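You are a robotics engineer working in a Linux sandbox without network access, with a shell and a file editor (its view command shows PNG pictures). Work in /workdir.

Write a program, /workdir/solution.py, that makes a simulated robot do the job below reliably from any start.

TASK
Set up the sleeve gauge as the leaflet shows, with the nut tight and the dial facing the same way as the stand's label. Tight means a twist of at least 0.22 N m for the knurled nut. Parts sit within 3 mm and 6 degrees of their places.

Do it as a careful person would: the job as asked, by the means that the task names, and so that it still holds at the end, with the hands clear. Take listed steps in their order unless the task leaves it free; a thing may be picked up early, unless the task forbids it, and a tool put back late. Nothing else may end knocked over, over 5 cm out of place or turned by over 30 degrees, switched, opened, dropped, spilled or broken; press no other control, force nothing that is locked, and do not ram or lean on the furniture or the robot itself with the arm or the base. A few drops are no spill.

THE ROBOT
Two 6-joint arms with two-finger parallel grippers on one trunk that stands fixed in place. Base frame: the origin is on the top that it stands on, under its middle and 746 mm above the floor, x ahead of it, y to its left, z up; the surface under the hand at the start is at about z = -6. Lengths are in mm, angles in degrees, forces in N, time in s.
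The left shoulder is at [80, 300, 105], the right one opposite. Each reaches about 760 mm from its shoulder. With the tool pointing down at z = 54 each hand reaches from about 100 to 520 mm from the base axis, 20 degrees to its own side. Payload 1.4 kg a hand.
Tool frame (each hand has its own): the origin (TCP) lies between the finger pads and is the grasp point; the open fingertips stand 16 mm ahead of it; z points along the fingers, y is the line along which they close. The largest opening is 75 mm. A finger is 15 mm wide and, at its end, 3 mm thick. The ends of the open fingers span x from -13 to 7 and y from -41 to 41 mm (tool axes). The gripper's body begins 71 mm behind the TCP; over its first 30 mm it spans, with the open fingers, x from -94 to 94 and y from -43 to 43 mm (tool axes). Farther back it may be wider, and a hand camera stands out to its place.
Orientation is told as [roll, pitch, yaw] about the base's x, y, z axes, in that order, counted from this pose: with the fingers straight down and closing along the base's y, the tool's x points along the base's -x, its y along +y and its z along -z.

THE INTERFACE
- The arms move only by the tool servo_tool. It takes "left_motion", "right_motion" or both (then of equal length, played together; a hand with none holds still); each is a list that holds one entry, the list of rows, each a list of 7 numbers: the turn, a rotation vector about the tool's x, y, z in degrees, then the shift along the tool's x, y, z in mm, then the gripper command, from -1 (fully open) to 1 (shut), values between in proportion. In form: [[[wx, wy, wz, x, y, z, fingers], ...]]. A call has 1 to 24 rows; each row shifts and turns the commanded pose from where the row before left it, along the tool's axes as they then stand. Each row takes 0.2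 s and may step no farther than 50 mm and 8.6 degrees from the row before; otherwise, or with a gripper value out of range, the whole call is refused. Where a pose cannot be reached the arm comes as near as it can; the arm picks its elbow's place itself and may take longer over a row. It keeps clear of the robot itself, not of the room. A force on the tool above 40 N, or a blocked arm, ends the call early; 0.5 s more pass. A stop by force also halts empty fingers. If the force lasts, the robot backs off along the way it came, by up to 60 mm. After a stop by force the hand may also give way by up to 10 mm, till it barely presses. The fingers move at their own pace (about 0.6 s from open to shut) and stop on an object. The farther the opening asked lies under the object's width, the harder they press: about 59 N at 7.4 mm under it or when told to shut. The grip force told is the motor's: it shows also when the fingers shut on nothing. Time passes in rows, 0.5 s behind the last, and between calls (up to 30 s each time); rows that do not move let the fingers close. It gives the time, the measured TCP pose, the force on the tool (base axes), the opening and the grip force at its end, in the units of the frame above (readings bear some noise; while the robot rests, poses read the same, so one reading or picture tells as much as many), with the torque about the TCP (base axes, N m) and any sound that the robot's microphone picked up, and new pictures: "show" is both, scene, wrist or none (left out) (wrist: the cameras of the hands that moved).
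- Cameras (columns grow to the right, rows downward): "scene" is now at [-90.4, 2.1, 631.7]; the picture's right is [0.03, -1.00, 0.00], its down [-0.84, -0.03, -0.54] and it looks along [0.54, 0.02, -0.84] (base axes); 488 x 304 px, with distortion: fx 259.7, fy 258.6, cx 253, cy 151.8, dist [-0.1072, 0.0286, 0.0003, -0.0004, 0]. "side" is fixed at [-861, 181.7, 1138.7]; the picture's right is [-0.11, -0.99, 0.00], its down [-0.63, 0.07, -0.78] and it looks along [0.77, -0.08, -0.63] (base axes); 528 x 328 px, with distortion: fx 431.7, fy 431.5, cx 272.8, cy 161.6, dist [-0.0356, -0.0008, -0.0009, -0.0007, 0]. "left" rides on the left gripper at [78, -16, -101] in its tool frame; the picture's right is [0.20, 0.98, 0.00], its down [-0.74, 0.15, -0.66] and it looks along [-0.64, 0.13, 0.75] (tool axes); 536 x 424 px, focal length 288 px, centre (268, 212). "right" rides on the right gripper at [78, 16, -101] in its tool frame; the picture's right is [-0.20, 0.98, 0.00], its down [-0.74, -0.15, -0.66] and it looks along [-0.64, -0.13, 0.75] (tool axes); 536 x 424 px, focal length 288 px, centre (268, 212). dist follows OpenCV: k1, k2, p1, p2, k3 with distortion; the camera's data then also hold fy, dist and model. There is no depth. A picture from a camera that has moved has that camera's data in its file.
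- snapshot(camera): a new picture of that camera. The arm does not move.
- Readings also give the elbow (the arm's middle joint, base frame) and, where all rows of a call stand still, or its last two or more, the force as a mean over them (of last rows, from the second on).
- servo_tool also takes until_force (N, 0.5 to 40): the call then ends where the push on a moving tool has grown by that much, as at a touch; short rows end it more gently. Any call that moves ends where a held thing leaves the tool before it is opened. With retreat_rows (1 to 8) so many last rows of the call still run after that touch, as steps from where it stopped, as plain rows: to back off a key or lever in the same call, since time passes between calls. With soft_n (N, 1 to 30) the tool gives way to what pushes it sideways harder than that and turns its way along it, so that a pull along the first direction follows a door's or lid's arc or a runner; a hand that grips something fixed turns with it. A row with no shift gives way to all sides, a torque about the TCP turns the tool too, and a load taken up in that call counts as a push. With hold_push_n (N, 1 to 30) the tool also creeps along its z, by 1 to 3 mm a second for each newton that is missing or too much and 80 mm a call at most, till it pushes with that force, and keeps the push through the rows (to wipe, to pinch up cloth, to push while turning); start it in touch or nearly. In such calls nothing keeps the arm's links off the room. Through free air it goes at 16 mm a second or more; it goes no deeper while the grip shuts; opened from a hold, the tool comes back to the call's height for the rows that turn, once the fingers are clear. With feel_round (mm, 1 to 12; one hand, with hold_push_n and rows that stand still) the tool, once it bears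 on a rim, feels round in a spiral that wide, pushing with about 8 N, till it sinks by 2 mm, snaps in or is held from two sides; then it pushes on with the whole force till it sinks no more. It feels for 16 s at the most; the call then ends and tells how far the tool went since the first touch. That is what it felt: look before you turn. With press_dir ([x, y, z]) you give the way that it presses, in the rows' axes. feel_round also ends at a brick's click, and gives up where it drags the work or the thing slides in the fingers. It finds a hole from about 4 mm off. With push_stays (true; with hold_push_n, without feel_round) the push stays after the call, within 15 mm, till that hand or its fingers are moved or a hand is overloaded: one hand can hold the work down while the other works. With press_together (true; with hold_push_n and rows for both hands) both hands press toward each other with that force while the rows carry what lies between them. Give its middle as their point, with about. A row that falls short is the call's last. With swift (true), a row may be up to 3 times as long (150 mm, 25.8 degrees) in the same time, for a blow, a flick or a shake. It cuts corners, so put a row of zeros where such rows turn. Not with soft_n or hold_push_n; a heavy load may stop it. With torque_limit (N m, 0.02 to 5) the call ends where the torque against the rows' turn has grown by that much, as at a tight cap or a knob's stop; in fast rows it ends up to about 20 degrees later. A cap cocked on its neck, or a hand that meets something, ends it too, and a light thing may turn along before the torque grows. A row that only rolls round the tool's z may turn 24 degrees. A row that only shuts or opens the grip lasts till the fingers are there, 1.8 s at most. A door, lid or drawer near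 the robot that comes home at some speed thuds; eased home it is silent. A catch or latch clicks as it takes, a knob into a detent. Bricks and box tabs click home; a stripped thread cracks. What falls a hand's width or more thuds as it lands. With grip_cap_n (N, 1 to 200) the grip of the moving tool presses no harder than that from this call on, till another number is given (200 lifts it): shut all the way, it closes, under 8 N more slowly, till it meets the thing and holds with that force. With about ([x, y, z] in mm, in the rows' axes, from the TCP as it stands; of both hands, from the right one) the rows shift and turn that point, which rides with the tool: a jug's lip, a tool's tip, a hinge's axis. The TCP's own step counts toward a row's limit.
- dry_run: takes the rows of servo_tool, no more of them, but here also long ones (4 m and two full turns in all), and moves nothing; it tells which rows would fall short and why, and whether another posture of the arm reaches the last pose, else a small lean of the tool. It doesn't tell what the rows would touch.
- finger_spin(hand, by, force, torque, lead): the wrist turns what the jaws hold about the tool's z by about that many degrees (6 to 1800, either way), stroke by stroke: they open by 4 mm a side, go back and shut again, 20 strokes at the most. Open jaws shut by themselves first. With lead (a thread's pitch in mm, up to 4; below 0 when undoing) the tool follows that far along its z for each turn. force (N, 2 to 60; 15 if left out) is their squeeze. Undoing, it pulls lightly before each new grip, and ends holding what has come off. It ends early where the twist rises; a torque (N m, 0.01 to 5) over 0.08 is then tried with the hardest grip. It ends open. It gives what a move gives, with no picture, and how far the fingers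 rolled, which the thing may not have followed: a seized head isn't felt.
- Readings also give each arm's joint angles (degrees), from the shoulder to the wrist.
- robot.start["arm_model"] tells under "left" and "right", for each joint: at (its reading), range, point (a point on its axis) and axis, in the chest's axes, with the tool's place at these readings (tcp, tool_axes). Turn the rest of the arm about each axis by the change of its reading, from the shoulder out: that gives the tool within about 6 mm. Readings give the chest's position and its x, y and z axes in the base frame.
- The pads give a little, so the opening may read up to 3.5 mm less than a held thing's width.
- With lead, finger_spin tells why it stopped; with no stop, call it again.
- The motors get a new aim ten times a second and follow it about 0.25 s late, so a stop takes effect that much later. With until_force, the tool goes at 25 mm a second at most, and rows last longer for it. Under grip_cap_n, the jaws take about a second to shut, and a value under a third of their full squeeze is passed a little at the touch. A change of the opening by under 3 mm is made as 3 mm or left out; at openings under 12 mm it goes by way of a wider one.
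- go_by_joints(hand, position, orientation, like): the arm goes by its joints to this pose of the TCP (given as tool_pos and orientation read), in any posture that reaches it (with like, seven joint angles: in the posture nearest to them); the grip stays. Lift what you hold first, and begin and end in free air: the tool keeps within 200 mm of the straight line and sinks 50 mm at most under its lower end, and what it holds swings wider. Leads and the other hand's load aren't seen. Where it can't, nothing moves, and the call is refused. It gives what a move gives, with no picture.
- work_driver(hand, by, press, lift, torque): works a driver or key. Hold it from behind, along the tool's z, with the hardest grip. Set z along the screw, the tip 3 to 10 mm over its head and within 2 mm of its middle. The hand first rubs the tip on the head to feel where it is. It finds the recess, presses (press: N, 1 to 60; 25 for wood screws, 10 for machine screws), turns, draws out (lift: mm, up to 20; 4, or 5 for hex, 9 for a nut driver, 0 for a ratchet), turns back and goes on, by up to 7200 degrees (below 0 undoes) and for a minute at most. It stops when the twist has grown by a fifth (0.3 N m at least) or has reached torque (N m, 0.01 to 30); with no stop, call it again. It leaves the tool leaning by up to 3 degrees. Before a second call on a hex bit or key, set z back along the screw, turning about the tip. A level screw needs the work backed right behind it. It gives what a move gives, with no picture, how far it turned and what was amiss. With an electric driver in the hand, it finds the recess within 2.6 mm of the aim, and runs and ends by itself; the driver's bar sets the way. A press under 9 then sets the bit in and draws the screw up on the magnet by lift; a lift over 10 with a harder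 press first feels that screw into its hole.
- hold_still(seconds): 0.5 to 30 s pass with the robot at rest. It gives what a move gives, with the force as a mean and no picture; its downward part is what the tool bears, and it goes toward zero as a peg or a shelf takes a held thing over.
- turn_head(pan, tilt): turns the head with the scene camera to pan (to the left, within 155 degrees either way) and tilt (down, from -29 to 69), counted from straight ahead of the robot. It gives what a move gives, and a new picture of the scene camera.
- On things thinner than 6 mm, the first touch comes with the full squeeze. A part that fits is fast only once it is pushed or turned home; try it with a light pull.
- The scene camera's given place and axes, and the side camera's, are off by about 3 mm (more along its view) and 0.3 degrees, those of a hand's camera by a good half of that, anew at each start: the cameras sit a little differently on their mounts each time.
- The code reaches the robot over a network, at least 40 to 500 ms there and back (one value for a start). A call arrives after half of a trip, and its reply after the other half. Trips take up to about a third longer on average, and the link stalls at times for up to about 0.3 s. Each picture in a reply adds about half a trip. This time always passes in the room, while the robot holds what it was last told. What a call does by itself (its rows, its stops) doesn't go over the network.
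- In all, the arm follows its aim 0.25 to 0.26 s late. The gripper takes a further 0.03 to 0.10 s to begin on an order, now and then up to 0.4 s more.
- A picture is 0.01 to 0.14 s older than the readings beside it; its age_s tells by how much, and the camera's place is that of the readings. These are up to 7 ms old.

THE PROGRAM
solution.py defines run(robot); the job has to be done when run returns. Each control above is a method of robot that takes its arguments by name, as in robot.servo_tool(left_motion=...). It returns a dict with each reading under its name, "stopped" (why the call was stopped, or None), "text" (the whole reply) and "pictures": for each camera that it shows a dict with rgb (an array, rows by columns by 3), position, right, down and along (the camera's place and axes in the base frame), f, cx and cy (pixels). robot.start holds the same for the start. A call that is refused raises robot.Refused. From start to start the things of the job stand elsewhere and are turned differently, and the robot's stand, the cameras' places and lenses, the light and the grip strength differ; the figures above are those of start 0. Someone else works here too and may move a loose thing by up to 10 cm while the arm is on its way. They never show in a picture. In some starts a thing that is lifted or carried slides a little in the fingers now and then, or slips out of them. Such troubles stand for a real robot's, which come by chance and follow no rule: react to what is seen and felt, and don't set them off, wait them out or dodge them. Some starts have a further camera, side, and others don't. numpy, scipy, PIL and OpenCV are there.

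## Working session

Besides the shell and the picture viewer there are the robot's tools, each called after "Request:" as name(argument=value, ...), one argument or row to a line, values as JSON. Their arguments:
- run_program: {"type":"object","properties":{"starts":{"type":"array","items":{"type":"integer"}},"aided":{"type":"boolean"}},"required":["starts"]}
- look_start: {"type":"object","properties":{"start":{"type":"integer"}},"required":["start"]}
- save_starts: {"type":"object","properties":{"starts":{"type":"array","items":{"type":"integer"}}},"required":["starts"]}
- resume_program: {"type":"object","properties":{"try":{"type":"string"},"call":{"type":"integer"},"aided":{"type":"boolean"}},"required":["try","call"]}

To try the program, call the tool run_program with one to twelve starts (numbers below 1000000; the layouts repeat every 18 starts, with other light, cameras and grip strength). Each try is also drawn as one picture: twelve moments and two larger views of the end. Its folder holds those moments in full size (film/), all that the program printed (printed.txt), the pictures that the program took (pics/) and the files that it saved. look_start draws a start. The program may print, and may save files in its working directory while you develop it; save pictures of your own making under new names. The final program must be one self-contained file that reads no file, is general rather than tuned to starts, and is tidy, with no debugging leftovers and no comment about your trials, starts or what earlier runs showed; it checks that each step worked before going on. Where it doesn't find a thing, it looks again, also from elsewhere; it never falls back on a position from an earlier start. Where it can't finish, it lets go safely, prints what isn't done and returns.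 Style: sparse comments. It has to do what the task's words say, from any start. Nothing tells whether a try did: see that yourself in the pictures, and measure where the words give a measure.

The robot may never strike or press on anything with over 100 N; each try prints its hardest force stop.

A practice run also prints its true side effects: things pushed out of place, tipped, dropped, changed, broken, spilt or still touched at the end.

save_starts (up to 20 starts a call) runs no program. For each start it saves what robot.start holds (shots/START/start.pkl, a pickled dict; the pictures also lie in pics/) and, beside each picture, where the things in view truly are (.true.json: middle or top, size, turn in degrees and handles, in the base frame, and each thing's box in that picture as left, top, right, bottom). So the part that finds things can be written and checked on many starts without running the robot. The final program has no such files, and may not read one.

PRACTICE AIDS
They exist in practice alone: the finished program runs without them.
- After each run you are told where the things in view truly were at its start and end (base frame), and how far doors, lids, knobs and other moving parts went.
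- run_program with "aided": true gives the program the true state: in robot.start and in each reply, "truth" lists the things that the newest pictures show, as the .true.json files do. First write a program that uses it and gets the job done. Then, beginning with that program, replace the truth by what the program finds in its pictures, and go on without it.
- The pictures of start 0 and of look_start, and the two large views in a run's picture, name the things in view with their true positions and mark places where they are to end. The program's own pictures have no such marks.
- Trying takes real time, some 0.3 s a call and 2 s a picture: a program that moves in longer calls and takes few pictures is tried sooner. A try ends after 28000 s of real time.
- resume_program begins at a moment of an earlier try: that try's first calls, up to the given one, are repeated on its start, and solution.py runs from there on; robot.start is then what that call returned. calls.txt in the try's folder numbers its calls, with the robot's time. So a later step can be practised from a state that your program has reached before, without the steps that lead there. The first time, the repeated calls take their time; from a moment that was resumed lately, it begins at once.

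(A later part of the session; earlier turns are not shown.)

Request:
run_program(
  starts=[203,204,205,208,210,212],
  aided=true,
)

```text
start 203: the program ran to its end; ended at 1266 s after 828 calls; force stops 0; side effects: none; picture: runs/040_start203/film.png
truly, at the start (base frame, mm): vee block middle [509.0, 55.0, 8.0], turned -145.0 degrees; test sleeve middle [286.0, 381.0, 22.0], turned -119.0 degrees; brass spacer middle [444.0, -33.0, 20.0], turned 93.0 degrees; gauge arm middle [286.0, -200.0, -1.0], turned -20.0 degrees; thick washer middle [506.0, -244.0, 18.0], turned -91.0 degrees; dial gauge middle [407.0, 186.0, 2.0], turned 155.0 degrees; knurled nut middle [386.0, -105.0, 2.0], turned 131.0 degrees; sleeve rest middle [286.0, 381.0, 4.0], turned -119.0 degrees; dial holder middle [506.0, -204.0, 8.0], turned -91.0 degrees; leaflet middle [671.0, -18.0, 125.0], turned -85.0 degrees
truly, at the end (base frame, mm): vee block middle [320.0, 98.0, 30.0], turned -87.0 degrees; test sleeve middle [322.0, 98.0, 47.0], turned -87.0 degrees; brass spacer middle [325.0, 23.0, 42.0], turned 110.0 degrees; gauge arm middle [324.0, 35.0, 76.0], turned -87.0 degrees; thick washer middle [324.0, 22.0, 85.0], turned -74.0 degrees; dial gauge middle [322.0, 97.0, 105.0], turned -88.0 degrees; knurled nut middle [325.0, 22.0, 97.0], turned -178.0 degrees; sleeve rest middle [286.0, 380.0, 4.0], turned -119.0 degrees; dial holder middle [506.0, -204.0, 8.0], turned -91.0 degrees
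The gauge is set up.

start 204: the program ran to its end; ended at 1360 s after 779 calls; force stops 0; side effects: none; picture: runs/040_start204/film.png
truly, at the start (base frame, mm): vee block middle [263.0, 185.0, 9.0], turned 1.0 degrees; test sleeve middle [421.0, 267.0, 23.0], turned -113.0 degrees; brass spacer middle [395.0, 139.0, 21.0], turned 1.0 degrees; gauge arm middle [447.0, -100.0, 0.0], turned -58.0 degrees; thick washer middle [354.0, -257.0, 19.0], turned -81.0 degrees; dial gauge middle [114.0, 69.0, 3.0], turned 27.0 degrees; knurled nut middle [161.0, -20.0, 3.0], turned 86.0 degrees; sleeve rest middle [421.0, 267.0, 5.0], turned -113.0 degrees; dial holder middle [347.0, -217.0, 9.0], turned -81.0 degrees; leaflet middle [646.0, -9.0, 126.0], turned -69.0 degrees
truly, at the end (base frame, mm): vee block middle [279.0, 62.0, 31.0], turned 101.0 degrees; test sleeve middle [277.0, 62.0, 48.0], turned -79.0 degrees; brass spacer middle [294.0, -11.0, 43.0], turned -31.0 degrees; gauge arm middle [291.0, 1.0, 77.0], turned -79.0 degrees; thick washer middle [294.0, -11.0, 86.0], turned -65.0 degrees; dial gauge middle [279.0, 62.0, 106.0], turned -78.0 degrees; knurled nut middle [293.0, -11.0, 98.0], turned 151.0 degrees; dial holder middle [347.0, -217.0, 9.0], turned -81.0 degrees; sleeve rest middle [420.0, 266.0, 5.0], turned -113.0 degrees
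The gauge is set up.

start 205: the program ran to its end; ended at 1329 s after 854 calls; force stops 0; side effects: none; picture: runs/040_start205/film.png
truly, at the start (base frame, mm): vee block middle [493.0, 218.0, 6.0], turned 98.0 degrees; test sleeve middle [409.0, 381.0, 20.0], turned -67.0 degrees; brass spacer middle [479.0, -89.0, 19.0], turned -10.0 degrees; gauge arm middle [212.0, -171.0, -3.0], turned 63.0 degrees; thick washer middle [289.0, -247.0, 16.0], turned -115.0 degrees; dial gauge middle [77.0, -138.0, 0.0], turned -81.0 degrees; knurled nut middle [407.0, -155.0, 0.0], turned 62.0 degrees; sleeve rest middle [409.0, 381.0, 2.0], turned -67.0 degrees; dial holder middle [306.0, -210.0, 6.0], turned -115.0 degrees; leaflet middle [661.0, -61.0, 124.0], turned -108.0 degrees
truly, at the end (base frame, mm): vee block middle [331.0, 121.0, 28.0], turned 75.0 degrees; test sleeve middle [331.0, 121.0, 46.0], turned -105.0 degrees; brass spacer middle [312.0, 49.0, 41.0], turned 20.0 degrees; gauge arm middle [316.0, 61.0, 74.0], turned -105.0 degrees; thick washer middle [312.0, 49.0, 83.0], turned -124.0 degrees; dial gauge middle [332.0, 121.0, 104.0], turned -105.0 degrees; knurled nut middle [312.0, 49.0, 95.0], turned 120.0 degrees; dial holder middle [305.0, -210.0, 6.0], turned -115.0 degrees; sleeve rest middle [409.0, 381.0, 2.0], turned -66.0 degrees
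The gauge is set up.

start 208: the program ran to its end; ended at 1396 s after 794 calls; force stops 0; side effects: none; picture: runs/040_start208/film.png
truly, at the start (base frame, mm): vee block middle [443.0, 160.0, 12.0], turned 61.0 degrees; test sleeve middle [219.0, 170.0, 25.0], turned -79.0 degrees; brass spacer middle [439.0, 16.0, 24.0], turned -148.0 degrees; gauge arm middle [126.0, 24.0, 3.0], turned -64.0 degrees; thick washer middle [525.0, -270.0, 22.0], turned -83.0 degrees; dial gauge middle [359.0, -189.0, 6.0], turned -60.0 degrees; knurled nut middle [334.0, 137.0, 6.0], turned 21.0 degrees; dial holder middle [520.0, -230.0, 12.0], turned -83.0 degrees; sleeve rest middle [219.0, 170.0, 8.0], turned -79.0 degrees; leaflet middle [668.0, 18.0, 129.0], turned -80.0 degrees
truly, at the end (base frame, mm): vee block middle [302.0, 49.0, 34.0], turned 95.0 degrees; test sleeve middle [302.0, 49.0, 51.0], turned -85.0 degrees; brass spacer middle [309.0, -26.0, 46.0], turned -161.0 degrees; gauge arm middle [308.0, -13.0, 80.0], turned -85.0 degrees; thick washer middle [309.0, -26.0, 88.0], turned 28.0 degrees; dial gauge middle [302.0, 49.0, 109.0], turned -84.0 degrees; knurled nut middle [309.0, -26.0, 100.0], turned 80.0 degrees; sleeve rest middle [219.0, 169.0, 8.0], turned -79.0 degrees; dial holder middle [520.0, -230.0, 12.0], turned -83.0 degrees
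The gauge is set up.

start 210: the program ran to its end; ended at 1478 s after 1020 calls; force stops 0; side effects: none; picture: runs/040_start210/film.png
truly, at the start (base frame, mm): vee block middle [148.0, 257.0, 14.0], turned -2.0 degrees; test sleeve middle [401.0, 244.0, 28.0], turned -102.0 degrees; brass spacer middle [236.0, 201.0, 26.0], turned -52.0 degrees; gauge arm middle [206.0, -151.0, 5.0], turned 16.0 degrees; thick washer middle [471.0, -240.0, 24.0], turned -65.0 degrees; dial gauge middle [598.0, -253.0, 8.0], turned -99.0 degrees; knurled nut middle [505.0, -57.0, 8.0], turned -161.0 degrees; sleeve rest middle [401.0, 244.0, 10.0], turned -102.0 degrees; dial holder middle [454.0, -204.0, 14.0], turned -65.0 degrees; leaflet middle [702.0, 53.0, 131.0], turned -85.0 degrees
truly, at the end (base frame, mm): vee block middle [319.0, 105.0, 36.0], turned 99.0 degrees; test sleeve middle [319.0, 106.0, 53.0], turned -81.0 degrees; brass spacer middle [331.0, 32.0, 48.0], turned -68.0 degrees; gauge arm middle [329.0, 44.0, 82.0], turned -81.0 degrees; thick washer middle [331.0, 32.0, 91.0], turned 46.0 degrees; dial gauge middle [319.0, 106.0, 111.0], turned -81.0 degrees; knurled nut middle [331.0, 32.0, 103.0], turned -121.0 degrees; sleeve rest middle [401.0, 243.0, 10.0], turned -102.0 degrees; dial holder middle [454.0, -204.0, 14.0], turned -65.0 degrees
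The gauge is set up.

start 212: the program ran to its end; ended at 1325 s after 898 calls; force stops 0; side effects: none; picture: runs/040_start212/film.png
truly, at the start (base frame, mm): vee block middle [202.0, -180.0, 10.0], turned -15.0 degrees; test sleeve middle [545.0, 90.0, 24.0], turned -75.0 degrees; brass spacer middle [287.0, 39.0, 23.0], turned -87.0 degrees; gauge arm middle [254.0, -422.0, 1.0], turned -14.0 degrees; thick washer middle [469.0, -391.0, 20.0], turned -74.0 degrees; dial gauge middle [98.0, -163.0, 4.0], turned -142.0 degrees; knurled nut middle [419.0, -204.0, 4.0], turned -74.0 degrees; sleeve rest middle [545.0, 90.0, 6.0], turned -75.0 degrees; dial holder middle [458.0, -353.0, 10.0], turned -74.0 degrees
truly, at the end (base frame, mm): vee block middle [325.0, -111.0, 32.0], turned -101.0 degrees; test sleeve middle [325.0, -111.0, 50.0], turned -101.0 degrees; brass spacer middle [310.0, -184.0, 45.0], turned -80.0 degrees; gauge arm middle [313.0, -172.0, 78.0], turned -102.0 degrees; thick washer middle [310.0, -185.0, 87.0], turned 112.0 degrees; dial gauge middle [325.0, -111.0, 108.0], turned -101.0 degrees; knurled nut middle [310.0, -184.0, 99.0], turned 175.0 degrees; dial holder middle [458.0, -353.0, 10.0], turned -75.0 degrees
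The gauge is set up.
```

```bash
cd /workdir; dev/s 040 | cut -c1-900; cat dev/sl.py; for r in runs/040_start20[34]; do grep -E "(seated|lowered|hold) sleeve" $r/notes.txt; done
```

```text
203  |vee:L |sle:L |spa:L |gau:L |was:R |nut:R!69!aR(180,t6.0) |dia:LsL [828/96] cpu94
204  |vee:L |sle:L |spa:L |gau:R |was:R |nut:L(180,t6.0) |dia:L [779/88] cpu78
205  |vee:L |sle:L |spa:R |gau:RsR |was:R |nut:R(150,t24.0) |dia:RsL [854/94] cpu89
208  |vee:L |sle:L |spa:L |gau:R |was:R |nut:L(155,t18.0) |dia:RsL [794/91] cpu83
210  |vee:Ls!27!Ls!38!L!42!aL |sle:L |spa:L |gau:L~ |was:R |nut:R(150,t18.0) |dia:Rs!104!aRsR [1020/119] cpu191
212  |vee:R |sle:L |spa:R |gau:R |was:R |nut:R!73!aRs!83!aR(180,t6.0) |dia:RsL [898/114] cpu114
203 [435/69] right slip;203 [501/78] pull 105 1.3;204 [480/75] pull 140 2.0;205 [493/76] pull 85 1.2;208 [448/72] pull 115 2.0;210 [112/27] spacer has been moved;210 [174/38] vee block cannot be taken where it lies;210 [208/42] left slip;210 [618/96] pull 90 1.1;210 [887/104] right slip;212 [445/73] right slip;212 [499/83] right slip;212 [582/96] pull 155 1.5;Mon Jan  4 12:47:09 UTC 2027
import pickle,glob,numpy as np,re,sys
R=[]
for r in sorted(sum((glob.glob(f'/workdir/runs/{p}*') for p in sys.argv[1:]),[])):
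    L,_,_=pickle.load(open(r+'/log.pkl','rb'));t={}
    for c in L:
        for x in c[2].get('truth',[]): t[x['name']]=x
    a=np.radians(t['gauge arm']['yaw']+90);u=np.array([np.cos(a),np.sin(a)])
    N=open(r+'/notes.txt').read();m=[np.array(re.findall(f'seated {n} \\S+ \\S+ \\[(.*?)\\]',N)[-1].split(),float)[1:3]@u for n in('sleeve','vee block')]
    R.append(((np.array(t['test sleeve']['centre'])-t['vee block']['centre'])[:2]@u,m[0]-m[1],m[0],m[1]))
R=np.array(R);print('true s-v, meas s-v, s, v',R.mean(0).round(2),R.std(0).round(2),abs(R).max(0).round(1),'err',(R[:,0]-R[:,1]).std().round(2))
[170/35]     hold sleeve 0.55 n133 [ 0.   1.   0.2  0.1 -0.2  1.8]
[178/36]     hold sleeve 0.51 n132 [ 0.   0.1  0.1 -0.7 -0.1  1. ]
[185/36]   lowered sleeve -0.1 [-1.2  1.6  2.9] tilt 2.0
[201/38]   seated sleeve 0.44 n267 [-0.   1.   0.7 -0.3] 0.51 [-3.8 -0.8 -0.1  1.   0.6 -0.7]
[283/48]   seated sleeve 0.48 n188 [ 0.6  1.3  0.1 -0. ] 0.49 [-0.8  0.8  0.7  1.3  0.1 -0.1]
[173/35]     hold sleeve 0.60 n132 [ 0.  -1.4  0.3 -1.1 -0.   0.3]
[180/36]     hold sleeve 0.60 n131 [ 0.   0.4 -0.1  0.4 -0.1 -0.4]
[183/36]   lowered sleeve -0.8 [-0.1  0.1  2.2] tilt 2.0
[197/38]   seated sleeve 0.41 n291 [-0.4 -1.3 -0.1 -0.2] 0.51 [-2.2 -0.9 -0.5 -1.4  0.   0.3]
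[287/48]   seated sleeve 0.49 n228 [-0.3 -1.4  0.  -0.1] 0.50 [-0.8  0.7 -0.3 -1.4  0.  -0.3]
```

```bash
cd /workdir && ls && ls src dev && wc -l src/*
```

```text
dev
pics
runs
shots
solution.py
src
start0
v
dev:
b
bundle.py
c1.py
c10.py
c11.py
c12.py
c13.py
c14.py
c15.py
c2.py
c3.pkl
c3.py
c3_020_start11.pkl
c3_020_start8.pkl
c3_11.pkl
c4.py
c5.py
c6.py
c7.py
c8.py
c9.py
crops.py
d1.py
d2.py
dl.py
dl2.py
dl3.py
ed.py
f1.py
final.py
find
fv.py
fv2.py
fv3.py
g1.py
g10.py
g11.py
g2.py
g3.py
g4.py
g5.py
g6.py
g7.py
g8.py
g9.py
guard.npy
hold
hv.py
hv2.py
hv3.py
hv4.py
j.py
jt.py
jt2.py
jt3.py
kin0.py
kin1.py
lag.py
lag2.py
lag3.py
lag4.py
lag5.py
lags.pkl
lay.py
lib.py
mc.py
mont.py
mv.py
n
nut1.py
p1.py
p2.py
p3.py
p4.py
p5.py
p6.py
pp.pkl
pp2.pkl
pp3.pkl
pv.py
q.py
rp.py
rs
s
s1.py
s13.pkl
seat
sl.py
sol_v1.py
ss.py
st.pkl
st.py
st2.pkl
stP.pkl
stand0.py
state
sv.py
sv1.py
sv2.py
sv3.py
sv4.py
sv5.py
sv6.py
sv7.py
sv8.py
syn.py
t1.py
t10.py
t2.py
t3.py
t4.py
t5.py
t6.py
t7.py
t8.py
t9.py
th.py
tile.py
tr.py
tune.py
vl.py
vo.py
vo2.py
votes
x_arm.py
x_cal.py
x_collect.py
x_collect2.py
x_fric.py
x_grip.py
x_log.py
x_probe.py
x_pulse.py
x_replay.py
x_survey.py
x_t1.py

src:
a_geom.py
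b_shape.py
c_parts.py
d_vision.py
e_rig.py
f_arm.py
g_room.py
h_scene.py
i_job.py
j_job.py
  140 src/a_geom.py
  113 src/b_shape.py
  202 src/c_parts.py
  181 src/d_vision.py
  150 src/e_rig.py
  177 src/f_arm.py
  127 src/g_room.py
  422 src/h_scene.py
  248 src/i_job.py
  187 src/j_job.py
 1947 total
```

```bash
cd /workdir && OMP_NUM_THREADS=1 timeout 300 python dev/sl.py 028 029 030 037 038 040; cat dev/final.py
```

```text
true s-v, meas s-v, s, v [ 0.12 -0.09 -0.02  0.08] [0.9  0.7  0.59 0.33] [2.  1.8 1.5 0.7] err 0.53
"builds the final solution.py: the sources without their logging statements"
import ast,glob,re
src=''.join(open(f).read() for f in sorted(glob.glob('/workdir/src/*.py')));drop=set()
for n in ast.walk(ast.parse(src)):
    if isinstance(n,ast.Expr) and isinstance(n.value,ast.Call) and getattr(n.value.func,'id','') in('note','fine'): drop|=set(range(n.lineno,n.end_lineno+1))
out=''.join(l for i,l in enumerate(src.splitlines(True),1) if i not in drop)
assert not re.search(r'\b(note|fine|truth|open)\(',out);compile(out,'s','exec');open('/workdir/solution.py','w').write(out);print(out.count('\n'),'lines; longest',max(map(len,out.split('\n'))))
```

```bash
cd /workdir && cat src/a_geom.py src/b_shape.py src/c_parts.py
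```

```text
"""Sets up the sleeve gauge: vee block, sleeve, spacer, arm, washer, nut, dial.

Parts are found and measured by fitting edge models to the hand cameras' pictures, and the same
sightings calibrate the arms. World frame: the base's, with z = 0 on the table. Units: mm, degrees.
"""
import contextlib
import functools
import itertools
import re

import cv2
import numpy as np
from scipy import ndimage
from scipy.linalg import block_diag
from scipy.spatial import ConvexHull
from scipy.spatial.transform import Rotation

X, Y, Z = np.eye(3)
DOWN = np.diag([-1.0, 1.0, -1.0])
norm = np.linalg.norm


class Setback(Exception):
    """A step went wrong and may be tried again."""


class OutOfReach(Setback):
    """No hand can get at a part."""


# ---------------------------------------------------------------- geometry

def unit(v):
    v = np.asarray(v, float)
    return v / (norm(v, axis=-1, keepdims=True) + 1e-12)


def turn(degrees):
    return cv2.Rodrigues(np.radians(np.asarray(degrees, float)))[0]


def turn_of(R):
    return np.degrees(cv2.Rodrigues(np.ascontiguousarray(R[:3, :3]))[0].ravel())


def pose(R=np.eye(3), p=(0, 0, 0)):
    T = np.zeros(np.broadcast_shapes(np.shape(R)[:-2], np.shape(p)[:-1]) + (4, 4))
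    T[..., :3, :3], T[..., :3, 3], T[..., 3, 3] = R, p, 1
    return T


def shift(x, y, z):
    return pose(p=(x, y, z))


def up(height):
    return pose(p=np.multiply.outer(height, Z))


def spin(axis, degrees):
    a, K = np.radians(degrees)[..., None, None], np.cross(np.eye(3), axis)
    return pose(np.eye(3) + np.sin(a) * K + (1 - np.cos(a)) * (K @ K))


def flat(p, yaw):
    return pose(p=p) @ spin(Z, yaw)


def inv(T):
    return np.linalg.inv(T)


def apply(T, points):
    return np.asarray(points, float) @ T[..., :3, :3].swapaxes(-1, -2) + (
        T[:3, 3] if T.ndim == 2 else T[..., None, :3, 3])


def heading(v):
    return np.degrees(np.arctan2(v[..., 1], v[..., 0]))


def angle(a, b):
    return np.degrees(np.arccos(np.clip((unit(a) * unit(b)).sum(-1), -1, 1)))


def nudge(T, d):
    """T turned about its own origin by d[:3] and shifted by d[3:], both in outer axes."""
    return pose(turn(d[:3]) @ T[:3, :3], T[:3, 3] + d[3:])


def gap(A, B):
    """The nudge that takes A to B."""
    return np.r_[turn_of(B[:3, :3] @ A[:3, :3].T), B[:3, 3] - A[:3, 3]]


def filled(corners, step):
    """The corners of a path with points between them."""
    return np.vstack([np.linspace(a, b, int(abs(a - b).max() / step) + 2) for a, b in zip(corners, corners[1:])])


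def every(degrees):
    return np.arange(0, 360, degrees)


# -------------------------------------------------------------- kinematics

LINKS = np.array([[0, 0, 0], [20, 0, 0], [0, 0, 264], [245, 0, 60], [0, 0, -74], [0, 0, 0]], float)
AXES = np.array([Z, Y, Y, Y, X, Z])
FLANGE = pose(DOWN, (-44, 0, -166.3))
ZERO = np.array([0, 0, 90, 90, 90, 0.0])
REAL_JOINTS = [0, 1, 3, 4, 5, 6]


def chain(base, q):
    """Frames of the six joints and of the tool."""
    frames = [base]
    for link, axis, value in zip(LINKS, AXES, np.moveaxis(np.asarray(q, float), -1, 0)):
        T = spin(axis, value)
        T[..., :3, 3] = link
        frames.append(frames[-1] @ T)
    return frames[1:] + [frames[-1] @ FLANGE]


def joints_for(base, T):
    """Joint angles, elbow up, for tool poses; NaN where they are too far."""
    W = inv(base) @ T @ inv(FLANGE)
    w = W[..., :3, 3]
    q1 = heading(w)
    R = spin(Z, -q1) @ W
    pitch = np.arctan2(R[..., 0, 2], R[..., 2, 2])
    q5 = -np.arcsin(np.clip(R[..., 1, 2], -1, 1))
    q6 = np.arctan2(R[..., 1, 0], R[..., 1, 1])
    upper, fore, wrist = norm(LINKS[2:5], axis=1)
    x = np.hypot(w[..., 0], w[..., 1]) - LINKS[1, 0] + wrist * np.sin(pitch)
    z = w[..., 2] + wrist * np.cos(pitch)
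    c = (x * x + z * z - upper ** 2 - fore ** 2) / (2 * upper * fore)
    bend = np.arccos(np.where(abs(c) < 1, c, np.nan))
    q2 = np.arctan2(x, z) - np.arctan2(fore * np.sin(bend), upper + fore * c)
    q3 = bend - np.arctan2(LINKS[3, 0], LINKS[3, 2])
    return np.stack([q1, *np.degrees([q2, q3, pitch - q2 - q3, q5, q6])], -1)


# ------------------------------------------------------------ part models

class Shape:
    """Sampled edges and the convex solids that can hide them. An edge holds its point, its tangent,
    the normals of the faces to its right and left, its weights as a crease and as an outline, and
    the two faces' tones (-1 black, 1 white, 0 unknown)."""

    par = 1.0  # how well the edges show, against those of a plain part

    def __init__(self, edges, solids):
        self.edges, self.solids = np.array(edges, float).reshape(-1, 16), solids
        self.corners = np.vstack(solids) if solids else np.zeros((0, 3))

    def planes(self):
        return [np.unique(ConvexHull(s).equations.round(5), axis=0) for s in self.solids]

    def __add__(self, other):
        return Shape(np.vstack([self.edges, other.edges]), self.solids + other.solids)

    def moved(self, T):
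        e = self.edges.copy()
        e[:, :12] = (e[:, :12].reshape(-1, 3) @ T[:3, :3].T).reshape(-1, 12)
        e[:, :3] += T[:3, 3]
        return Shape(e, [apply(T, s) for s in self.solids])

    def stressed(self):
        return Shape(self.edges * np.r_[np.ones(12), 2, 2, 1, 1], self.solids)

    def holds(self, points):
        return np.any([(points @ p[:, :3].T + p[:, 3]).max(1) < -0.5 for p in self.planes], 0)

    def hides(self, points, eye, grow=-0.3):
        hidden = np.zeros(len(points), bool)
        for planes in self.planes:
            outside = points @ planes[:, :3].T + planes[:, 3] - grow
            rate = (eye - points) @ planes[:, :3].T
            at = -outside / np.where(abs(rate) < 1e-9, 1e-9, rate)
            enter = np.where(rate < 0, at, 0).max(1, initial=0)
            leave = np.where(rate >= 0, at, 1).min(1, initial=1)
            hidden |= enter < leave
        return hidden

    def visible(self, eye):
        """Points, tangents, weights and expected contrasts of the edges seen from eye."""
        e = self.edges
        ray = eye - e[:, :3]
        a, b = (ray * e[:, 6:9]).sum(1) > 0, (ray * e[:, 9:12]).sum(1) > 0
        weight = np.where(a ^ b, e[:, 13], e[:, 12] * (a & b))
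        keep = np.flatnonzero(weight > 0)
        keep = keep[~self.hides(e[keep, :3], eye)]
        return e[keep, :3], e[keep, 3:6], weight[keep], (a * e[:, 14] - b * e[:, 15])[keep]


def edge(p, q, right, left, crease=0.6, tone=0):
    p, q = np.asarray(p, float), np.asarray(q, float)
    n = max(1, round(norm(q - p) / 1.5))
    rest = np.r_[unit(q - p), right, left, crease, 1, tone, tone]
    return list(np.c_[p + np.outer((np.arange(n) + 0.5) / n, q - p), np.tile(rest, (n, 1))])


def circle(radius, count, z=0.0):
    a = np.arange(count) * 2 * np.pi / count
    return np.c_[radius * np.cos(a), radius * np.sin(a), np.full(count, z)]


def lathe(*profile, tones=0):
    """A turned part from its (radius, height) profile: up the outside, then down the bore."""
    P = np.array(profile, float)
    step = np.roll(P, -1, 0) - P
    normals, tones = unit(np.c_[step[:, 1], -step[:, 0]]), np.broadcast_to(tones, len(P))
    edges, solids = [], []
    for k in np.flatnonzero(P[:, 0]):
        (r, z), (dr, dz), before, n = P[k], step[k], normals[k - 1], normals[k]
        for u in circle(1, max(12, round(r * 4.2))):
            edges.append(np.r_[u * r + Z * z, -u[1], u[0], 0, u * before[0] + Z * before[1],
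                               u * n[0] + Z * n[1], 0.6, 1, tones[k - 1], tones[k]])
        if dz > 0:
            solids.append(np.vstack([circle(r, 20, z), circle(r + dr, 20, z + dz)]))
        if dz > 1.4:
            ring = circle(1, 96)
            for i in range(0, 96, 2):
                edges += edge(ring[i] * r + Z * z, ring[i] * (r + dr) + Z * (z + dz),
                              ring[i + 1] * n[0] + Z * n[1], ring[i - 1] * n[0] + Z * n[1], 0, tones[k])
    return Shape(edges, solids)


def tube(bore, radius, z0, z1, tones=0):
    return lathe((bore, z0), (radius, z0), (radius, z1), (bore, z1), tones=tones)


def hole(x, radius, z0, z1):
    edges = tube(radius, radius + 1, z0, z1).edges
    return Shape(edges[norm(edges[:, :2], axis=1) < radius + 0.5], []).moved(shift(x, 0, 0))


def prism(outline, z0, z1, pieces=None):
    """An anticlockwise outline drawn up from z0 to z1; pieces lists its convex parts."""
    P = np.c_[np.array(outline, float)[:, :2], np.zeros(len(outline))]
    Q = np.roll(P, -1, 0)
    normals = unit(np.cross(Q - P, Z))
    edges = []
    for p, q, n, before in zip(P, Q, normals, np.roll(normals, 1, 0)):
        edges += edge(p + Z * z0, q + Z * z0, -Z, n) + edge(p + Z * z1, q + Z * z1, n, Z)
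        edges += edge(p + Z * z0, p + Z * z1, n, before, 0.6 * (n @ before < 0.85))
    pieces = pieces or [list(range(len(P)))]
    return Shape(edges, [np.vstack([P[i] + Z * z0, P[i] + Z * z1]) for i in pieces])


def box(x, y, length, width, z0, z1):
    return prism(np.array([[-1, -1], [1, -1], [1, 1], [-1, 1]]) * [length / 2, width / 2] + [x, y], z0, z1)


def stand_shape():
    """Origin on the plate's top, x toward the pin, the label toward -y."""
    shape = box(0, 0, 209.6, 119.5, -20.3, -1.6)
    shape.edges[:, 12] = 0.15
    for x, y in itertools.product((-93, 93), (-48, 48)):
        shape += prism(circle(5.4, 6), 0, 4).moved(flat((x, y, 0), 30))
    for yaw, (at, half) in zip(every(90), [(22.6, 8), (28.6, 15)] * 2):
        stop = prism([(at, 0), (at + 7.8, 0), (at + 7.8, 6), (at + 1.8, 6), (at, 2.5)], -half, half)
        shape += stop.moved(flat((-50, 0, 0), yaw) @ spin(X, 90))
    shape += lathe((0, 0), (9.9, 0), (9.9, 64.2), (8.2, 66.7), (5.6, 66.7), (5.6, 80.5), (5, 82.2),
                   (0, 82.2)).moved(shift(25, 0, 0))
    return shape + lathe((0, 0), (4.85, 0), (4.85, 67.7), (2.8, 71), (0, 71)).moved(shift(75, 0, 0))


def vee_shape():
    outline = [(-22, -15), (0, -15), (22, -15), (22, 15), (13.9, 15), (0, 1), (-13.9, 15), (-22, 15)]
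    return prism(outline, -27.9, 27.9, [[0, 1, 5, 6, 7], [1, 2, 3, 4, 5]]).moved(spin(X, 90))


def sleeve_shape():
    shape = lathe((7.4, -39.9), (10.9, -39.9), (11.57, -39.1), (11.57, 39.1), (10.9, 39.9), (7.4, 39.9),
                  tones=(0, 0, -1, 0, 0, 0))
    shape.edges[abs(shape.edges[:, 2]) < 39.5, 12] = 0
    return shape


def arm_shape():
    ring = circle(17.85, 40)
    shape = prism(np.r_[np.roll(ring, 10, 0)[:21] + X * 50, ring[10:31] - X * 75], -5.8, 5.8)
    return shape + (hole(0, 10.5, -5.8, 5.8) + hole(50, 5.3, -5.8, 5.8) + hole(-75, 4.6, -5.8, 5.8)).stressed()


def nut_shape():
    """The hub is below; it is mostly the bore's rims that tell which way up the nut lies."""
    shape = lathe((6.9, -8.8), (13.2, -8.8), (13.2, -4.4), (16.8, -4.4), (17.7, -3.5), (17.7, 7.9), (16.8, 8.8),
                  (6.3, 8.8))
    shape.edges[:, 12:14] *= np.interp(norm(shape.edges[:, :2], axis=1), (7, 13.2, 16.5), (3, 0.3, 1))[:, None]
    return shape


def dial_shape():
    """The face looks along z and the stem points along -y."""
    case = lathe((0, -9), (24.7, -9), (26.6, -7.7), (26.6, 8), (24.56, 9), (1.5, 9), (0, 9),
                 tones=(-1, -1, -1, -1, 1, -1, 0))
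    stem = lathe((0, 26), (7.8, 26), (7.8, 33), (3.86, 33), (3.86, 47.5), (1.86, 48.8), (1.86, 53.6), (0, 55))
    cap = lathe((0, 27), (3.5, 27), (3.5, 34.9), (0, 34.9))
    shape = case + (stem.moved(spin(X, 90)) + cap.moved(spin(X, -90))).stressed()
    shape.par = 0.78
    return shape


def leaflet_shape():
    """A board that leans back along y; its solids are steps under it."""
    corners = np.array([[-210, -96, 2], [210, -96, 2], [210, 66, 264], [-210, 66, 264]], float)
    face = unit(np.cross(X, corners[2] - corners[1]))
    edges = sum((edge(p, q, -face, face) for p, q in zip(corners, np.roll(corners, -1, 0))), [])
    steps = np.linspace(corners[1], corners[2], 13)
    return Shape(edges, [box(0, (a[1] + 97) / 2, 420, 97 - a[1], a[2], b[2]).solids[0]
                         for a, b in zip(steps, steps[1:])])


STAND, LEAFLET = stand_shape(), leaflet_shape()
HOLDER = (box(-35, 0, 70, 70, 0, 29.8) + box(35, 0, 70, 69.3, 0, 10.5) + hole(-35, 4.4, 0, 29.8)
          + lathe((0, 10.5), (10, 10.5), (10, 22), (4.5, 22), (4.5, 26), (0, 26)).moved(shift(40, 0, 0)))
REST = box(0, 0, 50, 60, 0, 9) + box(0, 0, 24, 60, 9, 21.5)
PLATE = 22
FINGERTIP = np.array([[7, 0, 16], [-4, 0, 16], [-14, 0, 9], [-31, 0, -12]], float)
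PAD = np.array([-0.5, 0, 9])


def grips(across, down, width, depth, middle=(0, 0, 0), cost=0.0, leans=range(-48, 49, 6)):
    """Grasps that close along one direction and reach to a depth past the middle along another."""
    found = []
    for side, lean in itertools.product((1, -1), leans):
        R = turn(across * lean) @ np.c_[np.cross(across * side, down), across * side, down]
        lowest = ((FINGERTIP[:3] - PAD) @ R.T @ down).max()
        found.append((pose(R, middle + down * (depth - lowest) - R @ PAD), width, cost))
    return found


def upended(*turns):
    return np.array([pose(turn(t)) for t in ((0, 0, 0), *turns)])


class Thing:
    """Something on the table; T is its pose once it is known."""

    def __init__(self, name, shape, colour, alike=upended(), rests=upended()):
        self.name, self.shape, self.colour, self.alike = name, shape, colour, alike
        self.rests = [self.resting(R) for R in rests]
        self.radius = norm(shape.corners, axis=1).max()
        self.inside = 0.8 * shape.edges[::len(shape.edges) // 60, :3] + 0.2 * shape.edges[:, :3].mean(0)
        self.mark, self.level = Landmark(None), True

    def resting(self, turned):
        return up(-apply(turned, self.shape.corners)[:, 2].min()) @ turned

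    def headings(self, rest):
        """The headings that tell apart for this way of lying."""
        same = ((rest @ self.alike @ inv(rest))[:, 2, 2] > 0.999).sum()
        return np.arange(0, 360 / same, 5 if self.radius > 60 else 10)

    @property
    def T(self):
        return self.mark.T

    @T.setter
    def T(self, T):
        self.mark = Landmark(T)


class Part(Thing):
    """A part of the gauge: it goes in by `entry` to its seat on `base`, and is let go `drop` above it."""

    def __init__(self, name, mass, shape, colour, alike, rests, grasps, seat, entry, drop=0.0):
        super().__init__(name, shape, colour, alike, rests)
        self.grasps, self.widths, self.costs = map(np.array, zip(*grasps))
        self.mass, self.seat, self.entry, self.drop = mass, seat, entry, drop
        self.round, self.base, self.origins = len(alike) > 4, None, []

    @property
    def home(self):
        return self.base.T @ self.seat


def catalogue():
    """The parts in the leaflet's order."""
    round_, few = spin(Z, every(10)), range(-36, 37, 9)
    reversible = np.r_[round_, round_ @ spin(X, 180)]
    vee = Part('vee block', 0.43, vee_shape(), 'steel', upended(Z * 180), upended(X * 90, Y * 90, X * 180),
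               grips(X, -Z, 44, 4) + grips(X, -Z, 44, 7, cost=2, leans=every(15))
               + grips(Y, -Z, 56, 13, cost=3, leans=every(5)) + grips(Y, -Z, 56, 7, X * 14, 4, every(7.5)),
               shift(-50, 0, 15), 6)
    # In an off-centre grasp one finger wedges a round part off whatever it has rolled against.
    sleeve = Part('sleeve', 0.17, sleeve_shape(), 'black', reversible, upended(X * 90)[::-1],
                  grips(X, Y, 24, 3.2, leans=range(-66, 67, 6)) + grips(X, Y, 24, 3.2, X * 12, 6, few),
                  shift(-50, 0, 33) @ spin(X, 90), 6, 3)
    spacer = Part('spacer', 0.26, tube(10.5, 16.3, -27.1, 26.9), 'brass', reversible, upended(X * 90),
                  grips(X, -Z, 34, -3) + grips(X, -Z, 34, -3, cost=1, leans=(-60, -54, 54, 60))
                  + grips(X, Y, 34, 5, cost=2, leans=few) + grips(X, Y, 34, 5, X * 13, 6, few),
                  shift(25, 0, 27.5), 82)
    arm = Part('gauge arm', 0.14, arm_shape(), 'red', upended(X * 180), upended(),
               sum((grips(Y, -Z, 36, 3, X * x, cost) for x, cost in ((5, 0), (-15, 0.5), (25, 1.5), (-40, 3))), []),
               shift(25, 0, 61), 27)
    washer = Part('washer', 0.03, tube(6.6, 15.5, -2.6, 2.2), 'steel', reversible, upended(),
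                  grips(X, -Z, 32, 4) + grips(X, -Z, 32, 1.8, cost=1), shift(25, 0, 70), 15, 2)
    nut = Part('nut', 0.1, nut_shape(), 'black', round_, upended(X * 180, X * 90),
               grips(X, -Z, 36, 4) + grips(X, Y, 36, 6, cost=2) + grips(X, Z, 36, 6, cost=2)
               + grips(Z, Y, 18, 0, cost=6, leans=few), shift(25, 0, 82), 9)
    rim = sum((grips(turn(Z * a) @ X, down, 54, 6, cost=abs(a) / 12, leans=range(-42, 43, 6))
               for a in (0, -35, 35) for down in (Z, -Z)), [])
    dial = Part('dial', 0.12, dial_shape(), 'dial', upended(), upended(Y * 180),
                rim + grips(Z, -Y, 18, 0, leans=range(-45, 46, 9)), shift(-75, 0, 39) @ spin(X, 90), 22)
    sleeve.rests.insert(0, up(29) @ spin(X, 90))
    washer.rests.insert(0, up(25))
    return [vee, sleeve, spacer, arm, washer, nut, dial]


# ------------------------------------------------------------ robot models

def mirrored(points, opening):
    points = np.array(points, float)
    points[:, 1] += opening / 2
    other = points.copy()
    other[:, 1] *= -1
    return [points, other]


def finger_outline():
    """What a hand camera sees of its open fingers."""
    a, b = mirrored([(-48.7, 2.2, -33.2), (-31.3, 1.2, -12.2), (-13, 0.3, 8.8), (-4.1, 0, 15.8), (6.1, 0, 15.8),
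                     (6.1, 2.8, 15.8), (6.4, 5.05, 2.2), (6.4, 7.45, -11.2), (6.4, 15.4, -30.2)], 75)
    return Shape(sum((edge(p, q, -Z, Z, 0, -1) for line in (a, b[::-1]) for p, q in zip(line, line[1:])), []), [])


def hand_solids(opening):
    tip = [(7, 0, 16), (7, 2.8, 16), (-4, 0, 16), (-4, 2.8, 16), (-13, 0, 9), (-13, 4, 9)]
    knee = [(7, 1, -11), (7, 7.5, -11), (-31, 1, -11), (-31, 7.5, -11)]
    root = [(x, y, z) for x, z in ((7, -52), (-62, -52), (7, -70), (-90, -70)) for y in (3, 24)]
    return mirrored(tip + knee, opening) + mirrored(knee + root, opening) + box(-44, 0, 102, 90, -101, -61).solids


def hand_balls(opening, out):
    """Balls (x, y, z, radius) that fill the hand, the six at the fingertips first."""
    tips = [(5.5, 1.5, 14.5, 1.5), (-3, 1.5, 14.5, 1.5), (-12, 1.5, 8, 1.5)]
    finger = [(x, y, z, r) for xs, y, z, r in (((4, -7, -17), 2.5, 1, 3.5), ((3, -11, -25), 4, -11, 6),
                                               ((0, -18, -36), 8, -28, 10), ((-3, -25, -47), 12, -46, 14),
                                               ((-4, -28, -52, -80), 13, -68, 17)) for x in xs]
    body = [(x, y, -82, 26) for x in (-12, -44, -76) for y in (-26, 0, 26)]
    body += [(-44, 0, -120, 42), (-44, 0, -166, 50)]
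    camera = [(78, -16 * out, -106, 29), (50, -10 * out, -118, 20), (20, 0, -120, 20)]
    return np.vstack(mirrored(tips, opening) + mirrored(finger, opening) + [body, camera])


FINGERS = finger_outline()
LINK_BALLS = {1: [(0, 0, z, 48) for z in range(44, 265, 44)],
              2: [(x, 0, 60, 48) for x in range(45, 246, 40)], 3: [(0, 0, -40, 50)]}
FOOT = tube(0, 52, 0, 145) + box(0, 0, 84, 204, 0, 8)
UPPER_ARM = [tube(0, 46, z, z + 38).solids[0] for z in range(-38, 260, 38)]
MAST = [tube(0, radius, 0, top).solids[0] + X * x for radius, top, x in ((58, 75, -40), (30, 230, -52), (30, 400, -85))]
```

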